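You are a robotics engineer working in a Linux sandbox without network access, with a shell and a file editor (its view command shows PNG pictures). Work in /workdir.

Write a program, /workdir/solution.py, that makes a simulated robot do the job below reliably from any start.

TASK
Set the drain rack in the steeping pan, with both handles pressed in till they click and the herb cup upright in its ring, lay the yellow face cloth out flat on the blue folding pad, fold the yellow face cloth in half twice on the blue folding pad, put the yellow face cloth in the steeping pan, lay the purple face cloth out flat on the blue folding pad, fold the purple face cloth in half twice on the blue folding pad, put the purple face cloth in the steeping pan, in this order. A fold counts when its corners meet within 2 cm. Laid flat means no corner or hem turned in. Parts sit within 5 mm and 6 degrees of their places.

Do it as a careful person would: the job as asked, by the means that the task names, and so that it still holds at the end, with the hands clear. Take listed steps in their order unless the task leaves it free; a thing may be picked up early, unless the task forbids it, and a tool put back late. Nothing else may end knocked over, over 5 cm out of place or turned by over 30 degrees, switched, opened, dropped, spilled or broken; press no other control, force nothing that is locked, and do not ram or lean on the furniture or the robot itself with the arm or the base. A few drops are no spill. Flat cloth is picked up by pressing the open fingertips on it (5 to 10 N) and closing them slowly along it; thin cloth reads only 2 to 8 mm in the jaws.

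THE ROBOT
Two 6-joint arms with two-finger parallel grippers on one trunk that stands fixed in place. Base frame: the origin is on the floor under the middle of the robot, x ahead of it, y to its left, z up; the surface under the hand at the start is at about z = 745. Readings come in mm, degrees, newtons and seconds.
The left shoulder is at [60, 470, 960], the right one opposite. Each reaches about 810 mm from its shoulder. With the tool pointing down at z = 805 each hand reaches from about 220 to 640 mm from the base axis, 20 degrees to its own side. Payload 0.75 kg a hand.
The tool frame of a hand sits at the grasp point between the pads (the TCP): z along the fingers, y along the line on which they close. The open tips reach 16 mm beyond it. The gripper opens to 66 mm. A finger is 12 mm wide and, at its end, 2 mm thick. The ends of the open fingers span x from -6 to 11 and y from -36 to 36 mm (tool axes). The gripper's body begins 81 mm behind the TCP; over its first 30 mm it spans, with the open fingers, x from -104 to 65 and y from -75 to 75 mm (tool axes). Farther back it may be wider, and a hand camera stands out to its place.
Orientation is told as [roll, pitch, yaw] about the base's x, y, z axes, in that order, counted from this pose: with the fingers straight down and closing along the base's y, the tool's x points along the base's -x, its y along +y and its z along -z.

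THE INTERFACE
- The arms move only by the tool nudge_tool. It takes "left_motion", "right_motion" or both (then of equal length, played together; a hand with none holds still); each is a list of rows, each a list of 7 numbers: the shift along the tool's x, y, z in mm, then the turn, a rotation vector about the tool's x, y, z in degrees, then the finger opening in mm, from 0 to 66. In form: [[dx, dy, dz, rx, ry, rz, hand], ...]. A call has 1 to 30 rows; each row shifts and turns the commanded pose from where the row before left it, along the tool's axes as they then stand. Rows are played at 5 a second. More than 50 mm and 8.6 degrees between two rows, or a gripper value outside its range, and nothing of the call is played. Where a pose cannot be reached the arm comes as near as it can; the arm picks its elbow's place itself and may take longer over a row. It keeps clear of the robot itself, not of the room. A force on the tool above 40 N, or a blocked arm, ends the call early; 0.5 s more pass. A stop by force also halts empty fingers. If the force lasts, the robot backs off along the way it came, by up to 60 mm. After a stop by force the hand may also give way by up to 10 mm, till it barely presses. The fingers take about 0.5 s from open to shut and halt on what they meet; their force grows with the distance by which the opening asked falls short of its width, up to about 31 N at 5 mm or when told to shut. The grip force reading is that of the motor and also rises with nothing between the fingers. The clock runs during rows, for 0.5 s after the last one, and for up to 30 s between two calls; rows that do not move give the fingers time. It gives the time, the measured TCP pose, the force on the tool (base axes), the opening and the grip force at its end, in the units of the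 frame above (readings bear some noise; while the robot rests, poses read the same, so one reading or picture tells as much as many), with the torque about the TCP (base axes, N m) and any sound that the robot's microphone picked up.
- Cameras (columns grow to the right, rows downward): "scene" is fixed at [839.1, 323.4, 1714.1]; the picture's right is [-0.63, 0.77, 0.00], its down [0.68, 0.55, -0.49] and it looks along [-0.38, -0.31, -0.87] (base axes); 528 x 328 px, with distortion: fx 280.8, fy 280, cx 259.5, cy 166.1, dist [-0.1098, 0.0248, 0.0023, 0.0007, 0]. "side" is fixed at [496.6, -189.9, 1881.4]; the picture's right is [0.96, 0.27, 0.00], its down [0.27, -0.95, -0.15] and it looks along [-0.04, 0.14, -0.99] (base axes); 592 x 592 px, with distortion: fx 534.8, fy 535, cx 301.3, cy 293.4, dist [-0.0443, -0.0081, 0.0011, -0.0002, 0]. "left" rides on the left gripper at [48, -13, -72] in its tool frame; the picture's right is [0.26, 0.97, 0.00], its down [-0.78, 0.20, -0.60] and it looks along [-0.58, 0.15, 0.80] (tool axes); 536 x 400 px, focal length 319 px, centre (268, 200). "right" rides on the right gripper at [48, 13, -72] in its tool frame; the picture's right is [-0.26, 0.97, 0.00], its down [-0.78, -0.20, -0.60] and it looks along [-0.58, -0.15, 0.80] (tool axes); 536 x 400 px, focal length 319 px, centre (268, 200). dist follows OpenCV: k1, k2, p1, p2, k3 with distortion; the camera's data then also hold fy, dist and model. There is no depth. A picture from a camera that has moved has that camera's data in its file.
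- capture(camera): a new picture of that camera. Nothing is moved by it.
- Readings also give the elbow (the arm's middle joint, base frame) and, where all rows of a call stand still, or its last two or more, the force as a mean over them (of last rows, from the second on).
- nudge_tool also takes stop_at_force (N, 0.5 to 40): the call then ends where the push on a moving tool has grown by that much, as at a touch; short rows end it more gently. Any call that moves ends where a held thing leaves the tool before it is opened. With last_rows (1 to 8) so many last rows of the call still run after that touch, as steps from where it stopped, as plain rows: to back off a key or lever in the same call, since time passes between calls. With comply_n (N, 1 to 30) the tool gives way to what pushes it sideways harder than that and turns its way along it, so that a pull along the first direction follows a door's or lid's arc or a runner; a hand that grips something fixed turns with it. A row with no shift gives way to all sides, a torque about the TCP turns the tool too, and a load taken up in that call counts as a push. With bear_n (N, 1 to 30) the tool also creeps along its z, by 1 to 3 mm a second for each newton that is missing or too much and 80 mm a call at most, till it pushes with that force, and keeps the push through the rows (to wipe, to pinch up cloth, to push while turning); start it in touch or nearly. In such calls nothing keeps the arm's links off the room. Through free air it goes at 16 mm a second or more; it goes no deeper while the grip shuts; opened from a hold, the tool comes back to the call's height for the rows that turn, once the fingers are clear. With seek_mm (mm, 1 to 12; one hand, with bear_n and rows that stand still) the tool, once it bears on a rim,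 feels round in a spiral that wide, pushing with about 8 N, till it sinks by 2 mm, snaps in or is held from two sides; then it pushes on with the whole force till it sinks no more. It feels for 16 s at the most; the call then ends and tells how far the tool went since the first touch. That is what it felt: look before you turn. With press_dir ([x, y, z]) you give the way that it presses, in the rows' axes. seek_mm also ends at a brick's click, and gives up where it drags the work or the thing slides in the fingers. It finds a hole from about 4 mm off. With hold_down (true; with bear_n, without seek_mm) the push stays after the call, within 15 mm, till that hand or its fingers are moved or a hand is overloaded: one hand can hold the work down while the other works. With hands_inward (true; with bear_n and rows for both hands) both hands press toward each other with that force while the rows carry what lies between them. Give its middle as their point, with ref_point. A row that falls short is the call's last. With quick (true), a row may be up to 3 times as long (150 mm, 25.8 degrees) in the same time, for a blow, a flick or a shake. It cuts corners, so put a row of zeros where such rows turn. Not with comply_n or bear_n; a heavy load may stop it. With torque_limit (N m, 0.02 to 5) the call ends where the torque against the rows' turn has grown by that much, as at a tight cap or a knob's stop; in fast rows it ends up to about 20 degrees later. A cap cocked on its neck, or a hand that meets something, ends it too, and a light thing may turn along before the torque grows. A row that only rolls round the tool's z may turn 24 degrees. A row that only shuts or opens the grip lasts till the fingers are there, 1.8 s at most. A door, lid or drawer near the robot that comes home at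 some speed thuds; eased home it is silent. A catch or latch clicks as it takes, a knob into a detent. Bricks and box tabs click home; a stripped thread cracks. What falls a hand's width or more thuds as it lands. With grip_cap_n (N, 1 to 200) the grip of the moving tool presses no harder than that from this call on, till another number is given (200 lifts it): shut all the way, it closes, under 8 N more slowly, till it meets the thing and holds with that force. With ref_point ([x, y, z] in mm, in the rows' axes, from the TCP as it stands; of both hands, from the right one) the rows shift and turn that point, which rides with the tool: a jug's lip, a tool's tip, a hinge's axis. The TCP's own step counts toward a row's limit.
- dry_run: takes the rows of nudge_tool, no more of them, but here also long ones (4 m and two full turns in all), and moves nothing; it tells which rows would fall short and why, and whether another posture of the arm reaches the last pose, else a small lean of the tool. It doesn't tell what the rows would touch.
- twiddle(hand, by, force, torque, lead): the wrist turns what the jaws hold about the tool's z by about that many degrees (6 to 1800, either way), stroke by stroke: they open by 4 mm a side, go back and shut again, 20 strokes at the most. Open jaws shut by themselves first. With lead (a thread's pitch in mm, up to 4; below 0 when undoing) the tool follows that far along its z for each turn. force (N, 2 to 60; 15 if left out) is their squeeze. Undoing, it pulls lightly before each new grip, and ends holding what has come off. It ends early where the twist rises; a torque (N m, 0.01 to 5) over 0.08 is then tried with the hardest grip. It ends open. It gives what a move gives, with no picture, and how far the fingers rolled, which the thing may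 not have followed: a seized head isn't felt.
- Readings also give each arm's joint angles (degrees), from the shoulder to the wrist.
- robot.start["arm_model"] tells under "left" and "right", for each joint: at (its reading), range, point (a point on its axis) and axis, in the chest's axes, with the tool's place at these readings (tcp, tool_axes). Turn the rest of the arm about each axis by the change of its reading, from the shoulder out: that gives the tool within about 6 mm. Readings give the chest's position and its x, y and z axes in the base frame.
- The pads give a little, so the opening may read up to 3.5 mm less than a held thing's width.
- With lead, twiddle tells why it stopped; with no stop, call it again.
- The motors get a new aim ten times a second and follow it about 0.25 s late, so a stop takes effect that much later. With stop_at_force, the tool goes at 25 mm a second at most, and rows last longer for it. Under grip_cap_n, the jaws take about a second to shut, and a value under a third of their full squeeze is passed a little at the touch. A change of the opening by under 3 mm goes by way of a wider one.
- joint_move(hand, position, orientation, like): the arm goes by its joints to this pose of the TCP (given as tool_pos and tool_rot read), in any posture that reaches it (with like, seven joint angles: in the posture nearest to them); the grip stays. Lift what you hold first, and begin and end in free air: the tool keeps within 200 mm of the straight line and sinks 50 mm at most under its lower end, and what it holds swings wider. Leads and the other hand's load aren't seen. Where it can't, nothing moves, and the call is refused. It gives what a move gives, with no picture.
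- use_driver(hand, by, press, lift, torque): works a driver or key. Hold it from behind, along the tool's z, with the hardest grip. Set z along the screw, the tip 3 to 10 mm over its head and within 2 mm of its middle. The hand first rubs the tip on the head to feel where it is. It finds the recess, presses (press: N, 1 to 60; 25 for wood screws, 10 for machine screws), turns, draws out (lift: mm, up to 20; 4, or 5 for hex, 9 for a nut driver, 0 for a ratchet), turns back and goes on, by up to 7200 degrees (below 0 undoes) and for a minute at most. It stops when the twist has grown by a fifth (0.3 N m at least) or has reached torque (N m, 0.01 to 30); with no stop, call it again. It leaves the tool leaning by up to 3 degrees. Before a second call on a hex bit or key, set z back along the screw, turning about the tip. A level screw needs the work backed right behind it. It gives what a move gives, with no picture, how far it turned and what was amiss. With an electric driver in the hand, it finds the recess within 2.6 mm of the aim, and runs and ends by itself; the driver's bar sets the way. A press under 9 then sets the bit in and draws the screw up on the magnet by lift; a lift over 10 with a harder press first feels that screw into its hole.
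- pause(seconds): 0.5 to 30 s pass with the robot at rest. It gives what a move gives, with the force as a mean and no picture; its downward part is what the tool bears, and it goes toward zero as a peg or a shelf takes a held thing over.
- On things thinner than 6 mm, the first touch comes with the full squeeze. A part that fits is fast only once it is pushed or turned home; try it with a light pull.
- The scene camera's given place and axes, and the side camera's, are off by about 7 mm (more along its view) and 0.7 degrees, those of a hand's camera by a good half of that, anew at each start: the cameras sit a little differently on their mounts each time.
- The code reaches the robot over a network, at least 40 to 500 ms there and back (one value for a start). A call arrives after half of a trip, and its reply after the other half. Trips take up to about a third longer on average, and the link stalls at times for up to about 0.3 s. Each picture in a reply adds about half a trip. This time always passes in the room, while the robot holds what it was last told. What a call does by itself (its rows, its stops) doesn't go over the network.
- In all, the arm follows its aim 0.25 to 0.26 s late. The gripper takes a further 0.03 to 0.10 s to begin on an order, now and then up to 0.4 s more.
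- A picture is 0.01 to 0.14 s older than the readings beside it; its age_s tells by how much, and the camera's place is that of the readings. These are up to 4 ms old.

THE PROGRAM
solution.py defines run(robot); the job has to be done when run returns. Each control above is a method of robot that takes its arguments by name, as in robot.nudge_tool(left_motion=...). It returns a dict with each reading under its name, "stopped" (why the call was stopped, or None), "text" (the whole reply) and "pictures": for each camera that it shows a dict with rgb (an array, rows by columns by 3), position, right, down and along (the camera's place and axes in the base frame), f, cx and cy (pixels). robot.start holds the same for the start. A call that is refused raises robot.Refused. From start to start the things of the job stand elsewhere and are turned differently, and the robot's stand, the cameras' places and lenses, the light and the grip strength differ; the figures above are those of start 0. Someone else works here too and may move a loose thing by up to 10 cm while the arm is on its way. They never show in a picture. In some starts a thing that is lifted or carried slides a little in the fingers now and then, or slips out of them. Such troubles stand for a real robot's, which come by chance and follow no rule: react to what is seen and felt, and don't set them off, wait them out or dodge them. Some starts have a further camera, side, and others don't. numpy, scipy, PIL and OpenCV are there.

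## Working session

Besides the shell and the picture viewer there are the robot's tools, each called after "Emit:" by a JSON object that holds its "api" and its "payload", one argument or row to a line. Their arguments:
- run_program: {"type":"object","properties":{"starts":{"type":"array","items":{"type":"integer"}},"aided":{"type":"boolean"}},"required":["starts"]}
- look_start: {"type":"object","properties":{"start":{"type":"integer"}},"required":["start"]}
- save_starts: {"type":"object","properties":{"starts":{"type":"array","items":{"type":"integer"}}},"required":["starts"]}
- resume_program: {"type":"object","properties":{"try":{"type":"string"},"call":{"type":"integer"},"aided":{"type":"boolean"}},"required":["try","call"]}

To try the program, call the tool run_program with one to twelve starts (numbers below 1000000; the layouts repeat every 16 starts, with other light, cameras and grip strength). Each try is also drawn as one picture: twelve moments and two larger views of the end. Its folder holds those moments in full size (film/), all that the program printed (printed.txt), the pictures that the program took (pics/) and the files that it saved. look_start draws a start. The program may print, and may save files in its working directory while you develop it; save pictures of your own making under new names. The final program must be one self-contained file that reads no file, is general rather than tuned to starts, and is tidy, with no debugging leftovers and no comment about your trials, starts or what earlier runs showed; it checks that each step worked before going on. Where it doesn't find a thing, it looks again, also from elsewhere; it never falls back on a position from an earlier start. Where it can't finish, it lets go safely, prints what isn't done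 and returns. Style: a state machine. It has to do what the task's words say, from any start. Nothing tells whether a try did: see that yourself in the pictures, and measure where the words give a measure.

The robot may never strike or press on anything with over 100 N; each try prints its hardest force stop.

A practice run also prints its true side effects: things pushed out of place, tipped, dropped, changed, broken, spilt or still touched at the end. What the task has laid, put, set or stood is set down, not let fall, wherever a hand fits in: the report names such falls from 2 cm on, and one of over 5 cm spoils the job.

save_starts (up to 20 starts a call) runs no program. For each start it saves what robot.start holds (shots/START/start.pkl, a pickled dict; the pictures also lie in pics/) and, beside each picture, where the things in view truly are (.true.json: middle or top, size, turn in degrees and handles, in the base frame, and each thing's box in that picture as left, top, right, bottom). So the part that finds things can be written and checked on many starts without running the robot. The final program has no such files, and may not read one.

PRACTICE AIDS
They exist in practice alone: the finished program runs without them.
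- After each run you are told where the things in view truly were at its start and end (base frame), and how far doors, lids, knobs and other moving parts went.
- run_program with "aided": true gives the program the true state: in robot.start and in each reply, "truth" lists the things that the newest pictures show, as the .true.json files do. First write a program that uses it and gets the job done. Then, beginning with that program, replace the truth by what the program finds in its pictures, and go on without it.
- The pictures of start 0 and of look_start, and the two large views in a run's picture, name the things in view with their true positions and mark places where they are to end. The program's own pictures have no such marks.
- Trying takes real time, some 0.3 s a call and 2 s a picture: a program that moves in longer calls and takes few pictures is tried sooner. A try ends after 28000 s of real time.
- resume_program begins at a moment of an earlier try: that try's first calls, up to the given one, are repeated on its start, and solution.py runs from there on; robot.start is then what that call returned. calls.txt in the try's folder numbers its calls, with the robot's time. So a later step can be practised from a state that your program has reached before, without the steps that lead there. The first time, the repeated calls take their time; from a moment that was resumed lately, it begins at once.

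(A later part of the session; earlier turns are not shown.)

Emit:
{"api": "run_program", "payload": {
  "starts": [72,73,74,75,76,77,78,79,80,81,82,83],
  "aided": true
}}

```text
start 72: the program crashed; ended at 48 s after 29 calls; force stops 0; side effects: none; picture: runs/026_start72/film.png
truly, at the start (base frame, mm): drain rack middle [463.0, 12.0, 765.0], turned 60.0 degrees; herb cup middle [293.0, -409.0, 774.0], turned 89.0 degrees; lifting handle middle [401.0, -191.0, 782.0], turned -95.0 degrees; lifting handle middle [306.0, -200.0, 782.0], turned -43.0 degrees; face cloth middle [339.0, 313.0, 770.0], its own corners [[289.0, 364.0, 748.0], [301.0, 255.0, 748.0], [436.0, 289.0, 748.0], [285.0, 394.0, 771.0]], 26% lying open; blue folding pad top [445.0, -45.0, 749.0], turned 90.0 degrees; pan top [495.0, -380.0, 749.0], turned -90.0 degrees; face cloth middle [634.0, 342.0, 767.0], its own corners [[657.0, 325.0, 748.0], [570.0, 283.0, 753.0], [753.0, 373.0, 748.0], [680.0, 447.0, 748.0]], 32% lying open; steeping pan middle [495.0, -380.0, 770.0], turned -90.0 degrees
truly, at the end (base frame, mm): drain rack middle [463.0, 12.0, 765.0], turned 60.0 degrees; herb cup middle [293.0, -409.0, 774.0], turned 89.0 degrees; lifting handle middle [401.0, -191.0, 782.0], turned -95.0 degrees; lifting handle middle [306.0, -200.0, 782.0], turned -43.0 degrees; face cloth middle [339.0, 313.0, 770.0], its own corners [[289.0, 364.0, 748.0], [301.0, 255.0, 748.0], [436.0, 289.0, 748.0], [285.0, 394.0, 771.0]], 26% lying open; blue folding pad top [445.0, -45.0, 749.0], turned 90.0 degrees; pan top [495.0, -380.0, 749.0], turned -90.0 degrees; face cloth middle [634.0, 342.0, 767.0], its own corners [[657.0, 325.0, 748.0], [570.0, 283.0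, 753.0], [753.0, 373.0, 748.0], [680.0, 447.0, 748.0]], 32% lying open; steeping pan middle [495.0, -380.0, 770.0], turned -90.0 degrees
Traceback (most recent call last):
  File "solution.py", line 2366, in run
    J=Job(Spy(robot)); J.run(); J.body.look(J.body.fixed[-1],'end'); brief(J.body); say('END',J.body.robot.last['clock'])
                       ~~~~~^^
  File "solution.py", line 2003, in run
    state = self.step(state)
  File "solution.py", line 2359, in step2
    if r is not state: say('STATE',r.name,b.robot.n)
                       ~~~^^^^^^^^^^^^^^^^^^^^^^^^^^
  File "solution.py", line 2170, in say
    print(*[np.round(x,1).tolist() if isinstance(x,(np.ndarray,float,np.floating)) else x for x in a],file=_LOG)
    ~~~~~^^^^^^^^^^^^^^^^^^^^^^^^^^^^^^^^^^^^^^^^^^^^^^^^^^^^^^^^^^^^^^^^^^^^^^^^^^^^^^^^^^^^^^^^^^^^^^^^^^^^^^^
TypeError: print() got an unexpected keyword argument 'file'

start 73: the program crashed; ended at 50 s after 29 calls; force stops 0; side effects: none; picture: runs/026_start73/film.png
truly, at the start (base frame, mm): drain rack middle [571.0, 18.0, 765.0], turned 62.0 degrees; herb cup middle [338.0, -388.0, 774.0], turned 169.0 degrees; lifting handle middle [314.0, -289.0, 778.0], turned 95.0 degrees; lifting handle middle [348.0, -80.0, 782.0], turned -83.0 degrees; face cloth middle [391.0, 384.0, 770.0], its own corners [[364.0, 448.0, 748.0], [351.0, 344.0, 748.0], [475.0, 318.0, 749.0], [362.0, 477.0, 775.0]], 25% lying open; blue folding pad top [495.0, 5.0, 749.0], turned 90.0 degrees; pan top [545.0, -330.0, 749.0], turned -90.0 degrees; face cloth middle [653.0, 368.0, 765.0], its own corners [[678.0, 359.0, 748.0], [592.0, 303.0, 763.0], [766.0, 412.0, 748.0], [663.0, 517.0, 748.0]], 37% lying open; steeping pan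 middle [545.0, -330.0, 770.0], turned -90.0 degrees
truly, at the end (base frame, mm): drain rack middle [571.0, 18.0, 765.0], turned 62.0 degrees; herb cup middle [338.0, -388.0, 774.0], turned 169.0 degrees; lifting handle middle [314.0, -289.0, 778.0], turned 95.0 degrees; lifting handle middle [348.0, -80.0, 782.0], turned -83.0 degrees; face cloth middle [391.0, 384.0, 770.0], its own corners [[364.0, 448.0, 748.0], [351.0, 344.0, 748.0], [475.0, 318.0, 749.0], [362.0, 477.0, 775.0]], 25% lying open; blue folding pad top [495.0, 5.0, 749.0], turned 90.0 degrees; pan top [545.0, -330.0, 749.0], turned -90.0 degrees; face cloth middle [653.0, 368.0, 765.0], its own corners [[678.0, 359.0, 748.0], [592.0, 303.0, 763.0], [766.0, 412.0, 748.0], [663.0, 517.0, 748.0]], 37% lying open; steeping pan middle [545.0, -330.0, 770.0], turned -90.0 degrees
Traceback (most recent call last):
  File "solution.py", line 2366, in run
    J=Job(Spy(robot)); J.run(); J.body.look(J.body.fixed[-1],'end'); brief(J.body); say('END',J.body.robot.last['clock'])
                       ~~~~~^^
  File "solution.py", line 2003, in run
    state = self.step(state)
  File "solution.py", line 2359, in step2
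    if r is not state: say('STATE',r.name,b.robot.n)
                       ~~~^^^^^^^^^^^^^^^^^^^^^^^^^^
  File "solution.py", line 2170, in say
    print(*[np.round(x,1).tolist() if isinstance(x,(np.ndarray,float,np.floating)) else x for x in a],file=_LOG)
    ~~~~~^^^^^^^^^^^^^^^^^^^^^^^^^^^^^^^^^^^^^^^^^^^^^^^^^^^^^^^^^^^^^^^^^^^^^^^^^^^^^^^^^^^^^^^^^^^^^^^^^^^^^^^
TypeError: print() got an unexpected keyword argument 'file'

start 74: the program crashed; ended at 45 s after 29 calls; force stops 0; side effects: none; picture: runs/026_start74/film.png
truly, at the start (base frame, mm): drain rack middle [490.0, 86.0, 765.0], turned -64.0 degrees; herb cup middle [290.0, -399.0, 774.0], turned -92.0 degrees; lifting handle middle [418.0, -123.0, 782.0], turned 97.0 degrees; lifting handle middle [276.0, -318.0, 778.0], turned 0.0 degrees; face cloth middle [334.0, 428.0, 767.0], its own corners [[317.0, 503.0, 748.0], [275.0, 410.0, 748.0], [411.0, 364.0, 748.0], [375.0, 509.0, 774.0]], 27% lying open; blue folding pad top [445.0, 55.0, 749.0], turned 90.0 degrees; pan top [495.0, -280.0, 749.0], turned -90.0 degrees; face cloth middle [527.0, 419.0, 765.0], its own corners [[560.0, 419.0, 750.0], [487.0, 339.0, 748.0], [606.0, 483.0, 791.0], [517.0, 560.0, 752.0]], 30% lying open; steeping pan middle [495.0, -280.0, 770.0], turned -90.0 degrees
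truly, at the end (base frame, mm): drain rack middle [490.0, 86.0, 765.0], turned -64.0 degrees; herb cup middle [290.0, -399.0, 774.0], turned -92.0 degrees; lifting handle middle [418.0, -123.0, 782.0], turned 97.0 degrees; lifting handle middle [276.0, -318.0, 778.0], turned 0.0 degrees; face cloth middle [334.0, 428.0, 767.0], its own corners [[317.0, 503.0, 748.0], [275.0, 410.0, 748.0], [411.0, 364.0, 748.0], [375.0, 509.0, 774.0]], 27% lying open; blue folding pad top [445.0, 55.0, 749.0], turned 90.0 degrees; pan top [495.0, -280.0, 749.0], turned -90.0 degrees; face cloth middle [527.0, 419.0, 765.0], its own corners [[560.0, 419.0, 750.0], [487.0, 339.0, 748.0], [606.0, 483.0, 791.0], [517.0, 560.0, 752.0]], 30% lying open; steeping pan middle [495.0, -280.0, 770.0], turned -90.0 degrees
Traceback (most recent call last):
  File "solution.py", line 2366, in run
    J=Job(Spy(robot)); J.run(); J.body.look(J.body.fixed[-1],'end'); brief(J.body); say('END',J.body.robot.last['clock'])
                       ~~~~~^^
  File "solution.py", line 2003, in run
    state = self.step(state)
  File "solution.py", line 2359, in step2
    if r is not state: say('STATE',r.name,b.robot.n)
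                       ~~~^^^^^^^^^^^^^^^^^^^^^^^^^^
  File "solution.py", line 2170, in say
    print(*[np.round(x,1).tolist() if isinstance(x,(np.ndarray,float,np.floating)) else x for x in a],file=_LOG)
    ~~~~~^^^^^^^^^^^^^^^^^^^^^^^^^^^^^^^^^^^^^^^^^^^^^^^^^^^^^^^^^^^^^^^^^^^^^^^^^^^^^^^^^^^^^^^^^^^^^^^^^^^^^^^
TypeError: print() got an unexpected keyword argument 'file'

start 75: the program crashed; ended at 45 s after 29 calls; force stops 0; side effects: none; picture: runs/026_start75/film.png
truly, at the start (base frame, mm): drain rack middle [531.0, 6.0, 765.0], turned -77.0 degrees; herb cup middle [291.0, -415.0, 774.0], turned -80.0 degrees; lifting handle middle [300.0, -499.0, 778.0], turned -178.0 degrees; lifting handle middle [310.0, -92.0, 782.0], turned 87.0 degrees; face cloth middle [366.0, 316.0, 768.0], its own corners [[355.0, 387.0, 748.0], [311.0, 295.0, 748.0], [446.0, 229.0, 748.0], [363.0, 413.0, 760.0]], 26% lying open; blue folding pad top [445.0, 5.0, 749.0], turned 90.0 degrees; pan top [495.0, -330.0, 749.0], turned -90.0 degrees; face cloth middle [570.0, 427.0, 762.0], its own corners [[590.0, 400.0, 748.0], [517.0, 340.0, 769.0], [690.0, 421.0, 748.0], [605.0, 543.0, 748.0]], 41% lying open; steeping pan middle [495.0, -330.0, 770.0], turned -90.0 degrees
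truly, at the end (base frame, mm): drain rack middle [531.0, 6.0, 765.0], turned -77.0 degrees; herb cup middle [291.0, -415.0, 774.0], turned -80.0 degrees; lifting handle middle [300.0, -499.0, 778.0], turned -178.0 degrees; lifting handle middle [310.0, -92.0, 782.0], turned 87.0 degrees; face cloth middle [366.0, 316.0, 768.0], its own corners [[355.0, 387.0, 748.0], [311.0, 295.0, 748.0], [446.0, 229.0, 748.0], [363.0, 413.0, 760.0]], 26% lying open; blue folding pad top [445.0, 5.0, 749.0], turned 90.0 degrees; pan top [495.0, -330.0, 749.0], turned -90.0 degrees; face cloth middle [570.0, 427.0, 762.0], its own corners [[590.0, 400.0, 748.0], [517.0, 340.0, 769.0], [690.0, 421.0, 748.0], [605.0, 543.0, 748.0]], 41% lying open; steeping pan middle [495.0, -330.0, 770.0], turned -90.0 degrees
Traceback (most recent call last):
  File "solution.py", line 2366, in run
    J=Job(Spy(robot)); J.run(); J.body.look(J.body.fixed[-1],'end'); brief(J.body); say('END',J.body.robot.last['clock'])
                       ~~~~~^^
  File "solution.py", line 2003, in run
    state = self.step(state)
  File "solution.py", line 2359, in step2
    if r is not state: say('STATE',r.name,b.robot.n)
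                       ~~~^^^^^^^^^^^^^^^^^^^^^^^^^^
  File "solution.py", line 2170, in say
    print(*[np.round(x,1).tolist() if isinstance(x,(np.ndarray,float,np.floating)) else x for x in a],file=_LOG)
    ~~~~~^^^^^^^^^^^^^^^^^^^^^^^^^^^^^^^^^^^^^^^^^^^^^^^^^^^^^^^^^^^^^^^^^^^^^^^^^^^^^^^^^^^^^^^^^^^^^^^^^^^^^^^
TypeError: print() got an unexpected keyword argument 'file'

start 76: the program crashed; ended at 49 s after 29 calls; force stops 0; side effects: none; picture: runs/026_start76/film.png
truly, at the start (base frame, mm): drain rack middle [432.0, 72.0, 765.0], turned 105.0 degrees; herb cup middle [296.0, -360.0, 774.0], turned -133.0 degrees; lifting handle middle [407.0, -106.0, 782.0], turned -128.0 degrees; lifting handle middle [312.0, -290.0, 778.0], turned -147.0 degrees; face cloth middle [351.0, 424.0, 768.0], its own corners [[304.0, 478.0, 748.0], [333.0, 374.0, 748.0], [439.0, 377.0, 748.0], [343.0, 536.0, 756.0]], 26% lying open; blue folding pad top [445.0, 55.0, 749.0], turned 90.0 degrees; pan top [495.0, -280.0, 749.0], turned -90.0 degrees; face cloth middle [590.0, 448.0, 765.0], its own corners [[619.0, 444.0, 748.0], [532.0, 375.0, 750.0], [705.0, 493.0, 748.0], [597.0, 592.0, 748.0]], 34% lying open
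truly, at the end (base frame, mm): drain rack middle [432.0, 72.0, 765.0], turned 105.0 degrees; herb cup middle [296.0, -360.0, 774.0], turned -133.0 degrees; lifting handle middle [407.0, -106.0, 782.0], turned -128.0 degrees; lifting handle middle [312.0, -290.0, 778.0], turned -147.0 degrees; face cloth middle [351.0, 424.0, 768.0], its own corners [[304.0, 478.0, 748.0], [333.0, 374.0, 748.0], [439.0, 377.0, 748.0], [343.0, 536.0, 756.0]], 26% lying open; blue folding pad top [445.0, 55.0, 749.0], turned 90.0 degrees; pan top [495.0, -280.0, 749.0], turned -90.0 degrees; face cloth middle [590.0, 448.0, 765.0], its own corners [[619.0, 444.0, 748.0], [532.0, 375.0, 750.0], [705.0, 493.0, 748.0], [597.0, 592.0, 748.0]], 34% lying open; steeping pan middle [495.0, -280.0, 770.0], turned -90.0 degrees
Traceback (most recent call last):
  File "solution.py", line 2366, in run
    J=Job(Spy(robot)); J.run(); J.body.look(J.body.fixed[-1],'end'); brief(J.body); say('END',J.body.robot.last['clock'])
                       ~~~~~^^
  File "solution.py", line 2003, in run
    state = self.step(state)
  File "solution.py", line 2359, in step2
    if r is not state: say('STATE',r.name,b.robot.n)
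                       ~~~^^^^^^^^^^^^^^^^^^^^^^^^^^
  File "solution.py", line 2170, in say
    print(*[np.round(x,1).tolist() if isinstance(x,(np.ndarray,float,np.floating)) else x for x in a],file=_LOG)
    ~~~~~^^^^^^^^^^^^^^^^^^^^^^^^^^^^^^^^^^^^^^^^^^^^^^^^^^^^^^^^^^^^^^^^^^^^^^^^^^^^^^^^^^^^^^^^^^^^^^^^^^^^^^^
TypeError: print() got an unexpected keyword argument 'file'

start 77: the program crashed; ended at 44 s after 29 calls; force stops 0; side effects: none; picture: runs/026_start77/film.png
truly, at the start (base frame, mm): drain rack middle [499.0, -21.0, 765.0], turned -58.0 degrees; herb cup middle [297.0, -490.0, 774.0], turned -50.0 degrees; lifting handle middle [291.0, -430.0, 778.0], turned 173.0 degrees; lifting handle middle [296.0, -230.0, 782.0], turned -176.0 degrees; face cloth middle [368.0, 309.0, 769.0], its own corners [[355.0, 379.0, 748.0], [298.0, 300.0, 754.0], [441.0, 213.0, 748.0], [344.0, 397.0, 769.0]], 24% lying open; blue folding pad top [445.0, -45.0, 749.0], turned 90.0 degrees; pan top [495.0, -380.0, 749.0], turned -90.0 degrees; face cloth middle [620.0, 349.0, 767.0], its own corners [[650.0, 351.0, 748.0], [591.0, 257.0, 755.0], [615.0, 442.0, 778.0], [594.0, 486.0, 752.0]], 27% lying open; steeping pan middle [495.0, -380.0, 770.0], turned -90.0 degrees
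truly, at the end (base frame, mm): drain rack middle [499.0, -21.0, 765.0], turned -58.0 degrees; herb cup middle [297.0, -490.0, 774.0], turned -50.0 degrees; lifting handle middle [291.0, -430.0, 778.0], turned 173.0 degrees; lifting handle middle [296.0, -230.0, 782.0], turned -176.0 degrees; face cloth middle [368.0, 309.0, 769.0], its own corners [[355.0, 379.0, 748.0], [298.0, 300.0, 754.0], [441.0, 213.0, 748.0], [344.0, 397.0, 769.0]], 24% lying open; blue folding pad top [445.0, -45.0, 749.0], turned 90.0 degrees; pan top [495.0, -380.0, 749.0], turned -90.0 degrees; face cloth middle [620.0, 349.0, 767.0], its own corners [[650.0, 351.0, 748.0], [591.0, 257.0, 755.0], [615.0, 442.0, 778.0], [594.0, 486.0, 752.0]], 27% lying open; steeping pan middle [495.0, -380.0, 770.0], turned -90.0 degrees
Traceback (most recent call last):
  File "solution.py", line 2366, in run
    J=Job(Spy(robot)); J.run(); J.body.look(J.body.fixed[-1],'end'); brief(J.body); say('END',J.body.robot.last['clock'])
                       ~~~~~^^
  File "solution.py", line 2003, in run
    state = self.step(state)
  File "solution.py", line 2359, in step2
    if r is not state: say('STATE',r.name,b.robot.n)
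                       ~~~^^^^^^^^^^^^^^^^^^^^^^^^^^
  File "solution.py", line 2170, in say
    print(*[np.round(x,1).tolist() if isinstance(x,(np.ndarray,float,np.floating)) else x for x in a],file=_LOG)
    ~~~~~^^^^^^^^^^^^^^^^^^^^^^^^^^^^^^^^^^^^^^^^^^^^^^^^^^^^^^^^^^^^^^^^^^^^^^^^^^^^^^^^^^^^^^^^^^^^^^^^^^^^^^^
TypeError: print() got an unexpected keyword argument 'file'

start 78: the program crashed; ended at 50 s after 29 calls; force stops 0; side effects: none; picture: runs/026_start78/film.png
truly, at the start (base frame, mm): drain rack middle [467.0, 56.0, 765.0], turned -46.0 degrees; herb cup middle [336.0, -340.0, 774.0], turned 66.0 degrees; lifting handle middle [316.0, -203.0, 778.0], turned -58.0 degrees; lifting handle middle [407.0, -178.0, 782.0], turned -11.0 degrees; face cloth middle [425.0, 333.0, 768.0], its own corners [[389.0, 389.0, 748.0], [380.0, 283.0, 748.0], [521.0, 293.0, 748.0], [357.0, 394.0, 748.0]], 26% lying open; blue folding pad top [495.0, 5.0, 749.0], turned 90.0 degrees; pan top [545.0, -330.0, 749.0], turned -90.0 degrees; face cloth middle [635.0, 369.0, 766.0], its own corners [[656.0, 363.0, 748.0], [571.0, 307.0, 758.0], [752.0, 406.0, 748.0], [654.0, 513.0, 751.0]], 35% lying open
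truly, at the end (base frame, mm): drain rack middle [467.0, 56.0, 765.0], turned -46.0 degrees; herb cup middle [336.0, -340.0, 774.0], turned 66.0 degrees; lifting handle middle [316.0, -203.0, 778.0], turned -58.0 degrees; lifting handle middle [407.0, -178.0, 782.0], turned -11.0 degrees; face cloth middle [425.0, 333.0, 768.0], its own corners [[389.0, 389.0, 748.0], [380.0, 283.0, 748.0], [521.0, 293.0, 748.0], [357.0, 394.0, 748.0]], 26% lying open; blue folding pad top [495.0, 5.0, 749.0], turned 90.0 degrees; pan top [545.0, -330.0, 749.0], turned -90.0 degrees; face cloth middle [635.0, 369.0, 766.0], its own corners [[656.0, 363.0, 748.0], [571.0, 307.0, 758.0], [752.0, 406.0, 748.0], [654.0, 513.0, 751.0]], 35% lying open; steeping pan middle [545.0, -330.0, 770.0], turned -90.0 degrees
Traceback (most recent call last):
  File "solution.py", line 2366, in run
    J=Job(Spy(robot)); J.run(); J.body.look(J.body.fixed[-1],'end'); brief(J.body); say('END',J.body.robot.last['clock'])
                       ~~~~~^^
  File "solution.py", line 2003, in run
    state = self.step(state)
  File "solution.py", line 2359, in step2
    if r is not state: say('STATE',r.name,b.robot.n)
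                       ~~~^^^^^^^^^^^^^^^^^^^^^^^^^^
  File "solution.py", line 2170, in say
    print(*[np.round(x,1).tolist() if isinstance(x,(np.ndarray,float,np.floating)) else x for x in a],file=_LOG)
    ~~~~~^^^^^^^^^^^^^^^^^^^^^^^^^^^^^^^^^^^^^^^^^^^^^^^^^^^^^^^^^^^^^^^^^^^^^^^^^^^^^^^^^^^^^^^^^^^^^^^^^^^^^^^
TypeError: print() got an unexpected keyword argument 'file'

start 79: the program crashed; ended at 43 s after 29 calls; force stops 0; side effects: none; picture: runs/026_start79/film.png
truly, at the start (base frame, mm): drain rack middle [424.0, 49.0, 765.0], turned 173.0 degrees; herb cup middle [308.0, -393.0, 774.0], turned 81.0 degrees; lifting handle middle [412.0, -147.0, 782.0], turned 129.0 degrees; lifting handle middle [300.0, -280.0, 778.0], turned -45.0 degrees; face cloth middle [418.0, 383.0, 771.0], its own corners [[401.0, 454.0, 748.0], [349.0, 374.0, 750.0], [488.0, 284.0, 748.0], [410.0, 470.0, 791.0]], 24% lying open; blue folding pad top [495.0, 5.0, 749.0], turned 90.0 degrees; pan top [545.0, -330.0, 749.0], turned -90.0 degrees; face cloth middle [651.0, 405.0, 766.0], its own corners [[685.0, 407.0, 748.0], [617.0, 325.0, 749.0], [639.0, 499.0, 776.0], [648.0, 545.0, 751.0]], 26% lying open; steeping pan middle [545.0, -330.0, 770.0], turned -90.0 degrees
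truly, at the end (base frame, mm): drain rack middle [424.0, 49.0, 765.0], turned 173.0 degrees; herb cup middle [308.0, -393.0, 774.0], turned 81.0 degrees; lifting handle middle [412.0, -147.0, 782.0], turned 129.0 degrees; lifting handle middle [300.0, -280.0, 778.0], turned -45.0 degrees; face cloth middle [418.0, 383.0, 771.0], its own corners [[401.0, 454.0, 748.0], [349.0, 374.0, 750.0], [488.0, 284.0, 748.0], [410.0, 470.0, 791.0]], 24% lying open; blue folding pad top [495.0, 5.0, 749.0], turned 90.0 degrees; pan top [545.0, -330.0, 749.0], turned -90.0 degrees; face cloth middle [651.0, 405.0, 766.0], its own corners [[685.0, 407.0, 748.0], [617.0, 325.0, 749.0], [639.0, 499.0, 776.0], [648.0, 545.0, 751.0]], 26% lying open; steeping pan middle [545.0, -330.0, 770.0], turned -90.0 degrees
Traceback (most recent call last):
  File "solution.py", line 2366, in run
    J=Job(Spy(robot)); J.run(); J.body.look(J.body.fixed[-1],'end'); brief(J.body); say('END',J.body.robot.last['clock'])
                       ~~~~~^^
  File "solution.py", line 2003, in run
    state = self.step(state)
  File "solution.py", line 2359, in step2
    if r is not state: say('STATE',r.name,b.robot.n)
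                       ~~~^^^^^^^^^^^^^^^^^^^^^^^^^^
  File "solution.py", line 2170, in say
    print(*[np.round(x,1).tolist() if isinstance(x,(np.ndarray,float,np.floating)) else x for x in a],file=_LOG)
    ~~~~~^^^^^^^^^^^^^^^^^^^^^^^^^^^^^^^^^^^^^^^^^^^^^^^^^^^^^^^^^^^^^^^^^^^^^^^^^^^^^^^^^^^^^^^^^^^^^^^^^^^^^^^
TypeError: print() got an unexpected keyword argument 'file'

start 80: the program crashed; ended at 42 s after 29 calls; force stops 0; side effects: none; picture: runs/026_start80/film.png
truly, at the start (base frame, mm): drain rack middle [526.0, 46.0, 765.0], turned -60.0 degrees; herb cup middle [312.0, -481.0, 774.0], turned 107.0 degrees; lifting handle middle [356.0, -207.0, 778.0], turned 152.0 degrees; lifting handle middle [312.0, -378.0, 778.0], turned 94.0 degrees; face cloth middle [409.0, 358.0, 769.0], its own corners [[385.0, 430.0, 748.0], [337.0, 342.0, 749.0], [484.0, 290.0, 748.0], [389.0, 449.0, 789.0]], 25% lying open; blue folding pad top [495.0, 5.0, 749.0], turned 90.0 degrees; pan top [545.0, -330.0, 749.0], turned -90.0 degrees; face cloth middle [676.0, 386.0, 767.0], its own corners [[699.0, 387.0, 748.0], [670.0, 303.0, 784.0], [753.0, 466.0, 748.0], [652.0, 498.0, 748.0]], 33% lying open; steeping pan middle [545.0, -330.0, 770.0], turned -90.0 degrees
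truly, at the end (base frame, mm): drain rack middle [526.0, 46.0, 765.0], turned -60.0 degrees; herb cup middle [312.0, -481.0, 774.0], turned 107.0 degrees; lifting handle middle [356.0, -207.0, 778.0], turned 152.0 degrees; lifting handle middle [312.0, -378.0, 778.0], turned 94.0 degrees; face cloth middle [409.0, 358.0, 769.0], its own corners [[385.0, 430.0, 748.0], [337.0, 342.0, 749.0], [484.0, 290.0, 748.0], [389.0, 449.0, 789.0]], 25% lying open; blue folding pad top [495.0, 5.0, 749.0], turned 90.0 degrees; pan top [545.0, -330.0, 749.0], turned -90.0 degrees; face cloth middle [676.0, 386.0, 767.0], its own corners [[699.0, 387.0, 748.0], [670.0, 303.0, 784.0], [753.0, 466.0, 748.0], [652.0, 498.0, 748.0]], 33% lying open; steeping pan middle [545.0, -330.0, 770.0], turned -90.0 degrees
Traceback (most recent call last):
  File "solution.py", line 2366, in run
    J=Job(Spy(robot)); J.run(); J.body.look(J.body.fixed[-1],'end'); brief(J.body); say('END',J.body.robot.last['clock'])
                       ~~~~~^^
  File "solution.py", line 2003, in run
    state = self.step(state)
  File "solution.py", line 2359, in step2
    if r is not state: say('STATE',r.name,b.robot.n)
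                       ~~~^^^^^^^^^^^^^^^^^^^^^^^^^^
  File "solution.py", line 2170, in say
    print(*[np.round(x,1).tolist() if isinstance(x,(np.ndarray,float,np.floating)) else x for x in a],file=_LOG)
    ~~~~~^^^^^^^^^^^^^^^^^^^^^^^^^^^^^^^^^^^^^^^^^^^^^^^^^^^^^^^^^^^^^^^^^^^^^^^^^^^^^^^^^^^^^^^^^^^^^^^^^^^^^^^
TypeError: print() got an unexpected keyword argument 'file'

start 81: the program crashed; ended at 45 s after 29 calls; force stops 0; side effects: none; picture: runs/026_start81/film.png
truly, at the start (base frame, mm): drain rack middle [525.0, -59.0, 765.0], turned 135.0 degrees; herb cup middle [299.0, -431.0, 774.0], turned -85.0 degrees; lifting handle middle [352.0, -553.0, 778.0], turned 76.0 degrees; lifting handle middle [313.0, -21.0, 782.0], turned -112.0 degrees; face cloth middle [333.0, 266.0, 768.0], its own corners [[323.0, 336.0, 748.0], [282.0, 244.0, 748.0], [408.0, 188.0, 748.0], [339.0, 369.0, 763.0]], 25% lying open; blue folding pad top [445.0, -45.0, 749.0], turned 90.0 degrees; pan top [495.0, -380.0, 749.0], turned -90.0 degrees; face cloth middle [550.0, 310.0, 767.0], its own corners [[584.0, 310.0, 749.0], [512.0, 231.0, 748.0], [556.0, 407.0, 777.0], [545.0, 449.0, 751.0]], 26% lying open; steeping pan middle [495.0, -380.0, 770.0], turned -90.0 degrees
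truly, at the end (base frame, mm): drain rack middle [525.0, -59.0, 765.0], turned 135.0 degrees; herb cup middle [299.0, -431.0, 774.0], turned -85.0 degrees; lifting handle middle [352.0, -553.0, 778.0], turned 76.0 degrees; lifting handle middle [313.0, -21.0, 782.0], turned -112.0 degrees; face cloth middle [333.0, 266.0, 768.0], its own corners [[323.0, 336.0, 748.0], [282.0, 244.0, 748.0], [408.0, 188.0, 748.0], [339.0, 369.0, 763.0]], 25% lying open; blue folding pad top [445.0, -45.0, 749.0], turned 90.0 degrees; pan top [495.0, -380.0, 749.0], turned -90.0 degrees; face cloth middle [550.0, 310.0, 767.0], its own corners [[584.0, 310.0, 749.0], [512.0, 231.0, 748.0], [556.0, 407.0, 777.0], [545.0, 449.0, 751.0]], 26% lying open; steeping pan middle [495.0, -380.0, 770.0], turned -90.0 degrees
Traceback (most recent call last):
  File "solution.py", line 2366, in run
    J=Job(Spy(robot)); J.run(); J.body.look(J.body.fixed[-1],'end'); brief(J.body); say('END',J.body.robot.last['clock'])
                       ~~~~~^^
  File "solution.py", line 2003, in run
    state = self.step(state)
  File "solution.py", line 2359, in step2
    if r is not state: say('STATE',r.name,b.robot.n)
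                       ~~~^^^^^^^^^^^^^^^^^^^^^^^^^^
  File "solution.py", line 2170, in say
    print(*[np.round(x,1).tolist() if isinstance(x,(np.ndarray,float,np.floating)) else x for x in a],file=_LOG)
    ~~~~~^^^^^^^^^^^^^^^^^^^^^^^^^^^^^^^^^^^^^^^^^^^^^^^^^^^^^^^^^^^^^^^^^^^^^^^^^^^^^^^^^^^^^^^^^^^^^^^^^^^^^^^
TypeError: print() got an unexpected keyword argument 'file'

start 82: the program crashed; ended at 43 s after 29 calls; force stops 0; side effects: none; picture: runs/026_start82/film.png
truly, at the start (base frame, mm): drain rack middle [459.0, 98.0, 765.0], turned -29.0 degrees; herb cup middle [327.0, -447.0, 774.0], turned -171.0 degrees; lifting handle middle [333.0, -128.0, 782.0], turned 121.0 degrees; lifting handle middle [465.0, -129.0, 782.0], turned 109.0 degrees; face cloth middle [320.0, 406.0, 769.0], its own corners [[282.0, 462.0, 748.0], [261.0, 360.0, 752.0], [402.0, 369.0, 748.0], [250.0, 465.0, 748.0]], 25% lying open; blue folding pad top [445.0, 55.0, 749.0], turned 90.0 degrees; pan top [495.0, -280.0, 749.0], turned -90.0 degrees; face cloth middle [538.0, 433.0, 767.0], its own corners [[571.0, 429.0, 748.0], [490.0, 358.0, 750.0], [550.0, 529.0, 776.0], [559.0, 572.0, 751.0]], 26% lying open; steeping pan middle [495.0, -280.0, 770.0], turned -90.0 degrees
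truly, at the end (base frame, mm): drain rack middle [459.0, 98.0, 765.0], turned -29.0 degrees; herb cup middle [327.0, -447.0, 774.0], turned -171.0 degrees; lifting handle middle [333.0, -128.0, 782.0], turned 121.0 degrees; lifting handle middle [465.0, -129.0, 782.0], turned 109.0 degrees; face cloth middle [320.0, 406.0, 769.0], its own corners [[282.0, 462.0, 748.0], [261.0, 360.0, 752.0], [402.0, 369.0, 748.0], [250.0, 465.0, 748.0]], 25% lying open; blue folding pad top [445.0, 55.0, 749.0], turned 90.0 degrees; pan top [495.0, -280.0, 749.0], turned -90.0 degrees; face cloth middle [538.0, 433.0, 767.0], its own corners [[571.0, 429.0, 748.0], [490.0, 358.0, 750.0], [550.0, 529.0, 776.0], [559.0, 572.0, 751.0]], 26% lying open; steeping pan middle [495.0, -280.0, 770.0], turned -90.0 degrees
Traceback (most recent call last):
  File "solution.py", line 2366, in run
    J=Job(Spy(robot)); J.run(); J.body.look(J.body.fixed[-1],'end'); brief(J.body); say('END',J.body.robot.last['clock'])
                       ~~~~~^^
  File "solution.py", line 2003, in run
    state = self.step(state)
  File "solution.py", line 2359, in step2
    if r is not state: say('STATE',r.name,b.robot.n)
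                       ~~~^^^^^^^^^^^^^^^^^^^^^^^^^^
  File "solution.py", line 2170, in say
    print(*[np.round(x,1).tolist() if isinstance(x,(np.ndarray,float,np.floating)) else x for x in a],file=_LOG)
    ~~~~~^^^^^^^^^^^^^^^^^^^^^^^^^^^^^^^^^^^^^^^^^^^^^^^^^^^^^^^^^^^^^^^^^^^^^^^^^^^^^^^^^^^^^^^^^^^^^^^^^^^^^^^
TypeError: print() got an unexpected keyword argument 'file'

start 83: the program crashed; ended at 46 s after 29 calls; force stops 0; side effects: none; picture: runs/026_start83/film.png
truly, at the start (base frame, mm): drain rack middle [528.0, -43.0, 765.0], turned 170.0 degrees; herb cup middle [307.0, -530.0, 774.0], turned -162.0 degrees; lifting handle middle [338.0, -245.0, 782.0], turned 118.0 degrees; lifting handle middle [365.0, -59.0, 782.0], turned 112.0 degrees; face cloth middle [376.0, 252.0, 770.0], its own corners [[358.0, 321.0, 748.0], [312.0, 230.0, 750.0], [461.0, 172.0, 748.0], [334.0, 346.0, 763.0]], 23% lying open; blue folding pad top [445.0, -95.0, 749.0], turned 90.0 degrees; pan top [495.0, -430.0, 749.0], turned -90.0 degrees; face cloth middle [582.0, 292.0, 768.0], its own corners [[616.0, 292.0, 748.0], [555.0, 207.0, 751.0], [561.0, 385.0, 776.0], [568.0, 432.0, 752.0]], 25% lying open; steeping pan middle [495.0, -430.0, 770.0], turned -90.0 degrees
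truly, at the end (base frame, mm): drain rack middle [528.0, -43.0, 765.0], turned 170.0 degrees; herb cup middle [307.0, -530.0, 774.0], turned -162.0 degrees; lifting handle middle [338.0, -245.0, 782.0], turned 118.0 degrees; lifting handle middle [365.0, -59.0, 782.0], turned 112.0 degrees; face cloth middle [376.0, 252.0, 770.0], its own corners [[358.0, 321.0, 748.0], [312.0, 230.0, 750.0], [461.0, 172.0, 748.0], [334.0, 346.0, 763.0]], 23% lying open; blue folding pad top [445.0, -95.0, 749.0], turned 90.0 degrees; pan top [495.0, -430.0, 749.0], turned -90.0 degrees; face cloth middle [582.0, 292.0, 768.0], its own corners [[616.0, 292.0, 748.0], [555.0, 207.0, 751.0], [561.0, 385.0, 776.0], [568.0, 432.0, 752.0]], 25% lying open; steeping pan middle [495.0, -430.0, 770.0], turned -90.0 degrees
Traceback (most recent call last):
  File "solution.py", line 2366, in run
    J=Job(Spy(robot)); J.run(); J.body.look(J.body.fixed[-1],'end'); brief(J.body); say('END',J.body.robot.last['clock'])
                       ~~~~~^^
  File "solution.py", line 2003, in run
    state = self.step(state)
  File "solution.py", line 2359, in step2
    if r is not state: say('STATE',r.name,b.robot.n)
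                       ~~~^^^^^^^^^^^^^^^^^^^^^^^^^^
  File "solution.py", line 2170, in say
    print(*[np.round(x,1).tolist() if isinstance(x,(np.ndarray,float,np.floating)) else x for x in a],file=_LOG)
    ~~~~~^^^^^^^^^^^^^^^^^^^^^^^^^^^^^^^^^^^^^^^^^^^^^^^^^^^^^^^^^^^^^^^^^^^^^^^^^^^^^^^^^^^^^^^^^^^^^^^^^^^^^^^
TypeError: print() got an unexpected keyword argument 'file'
```

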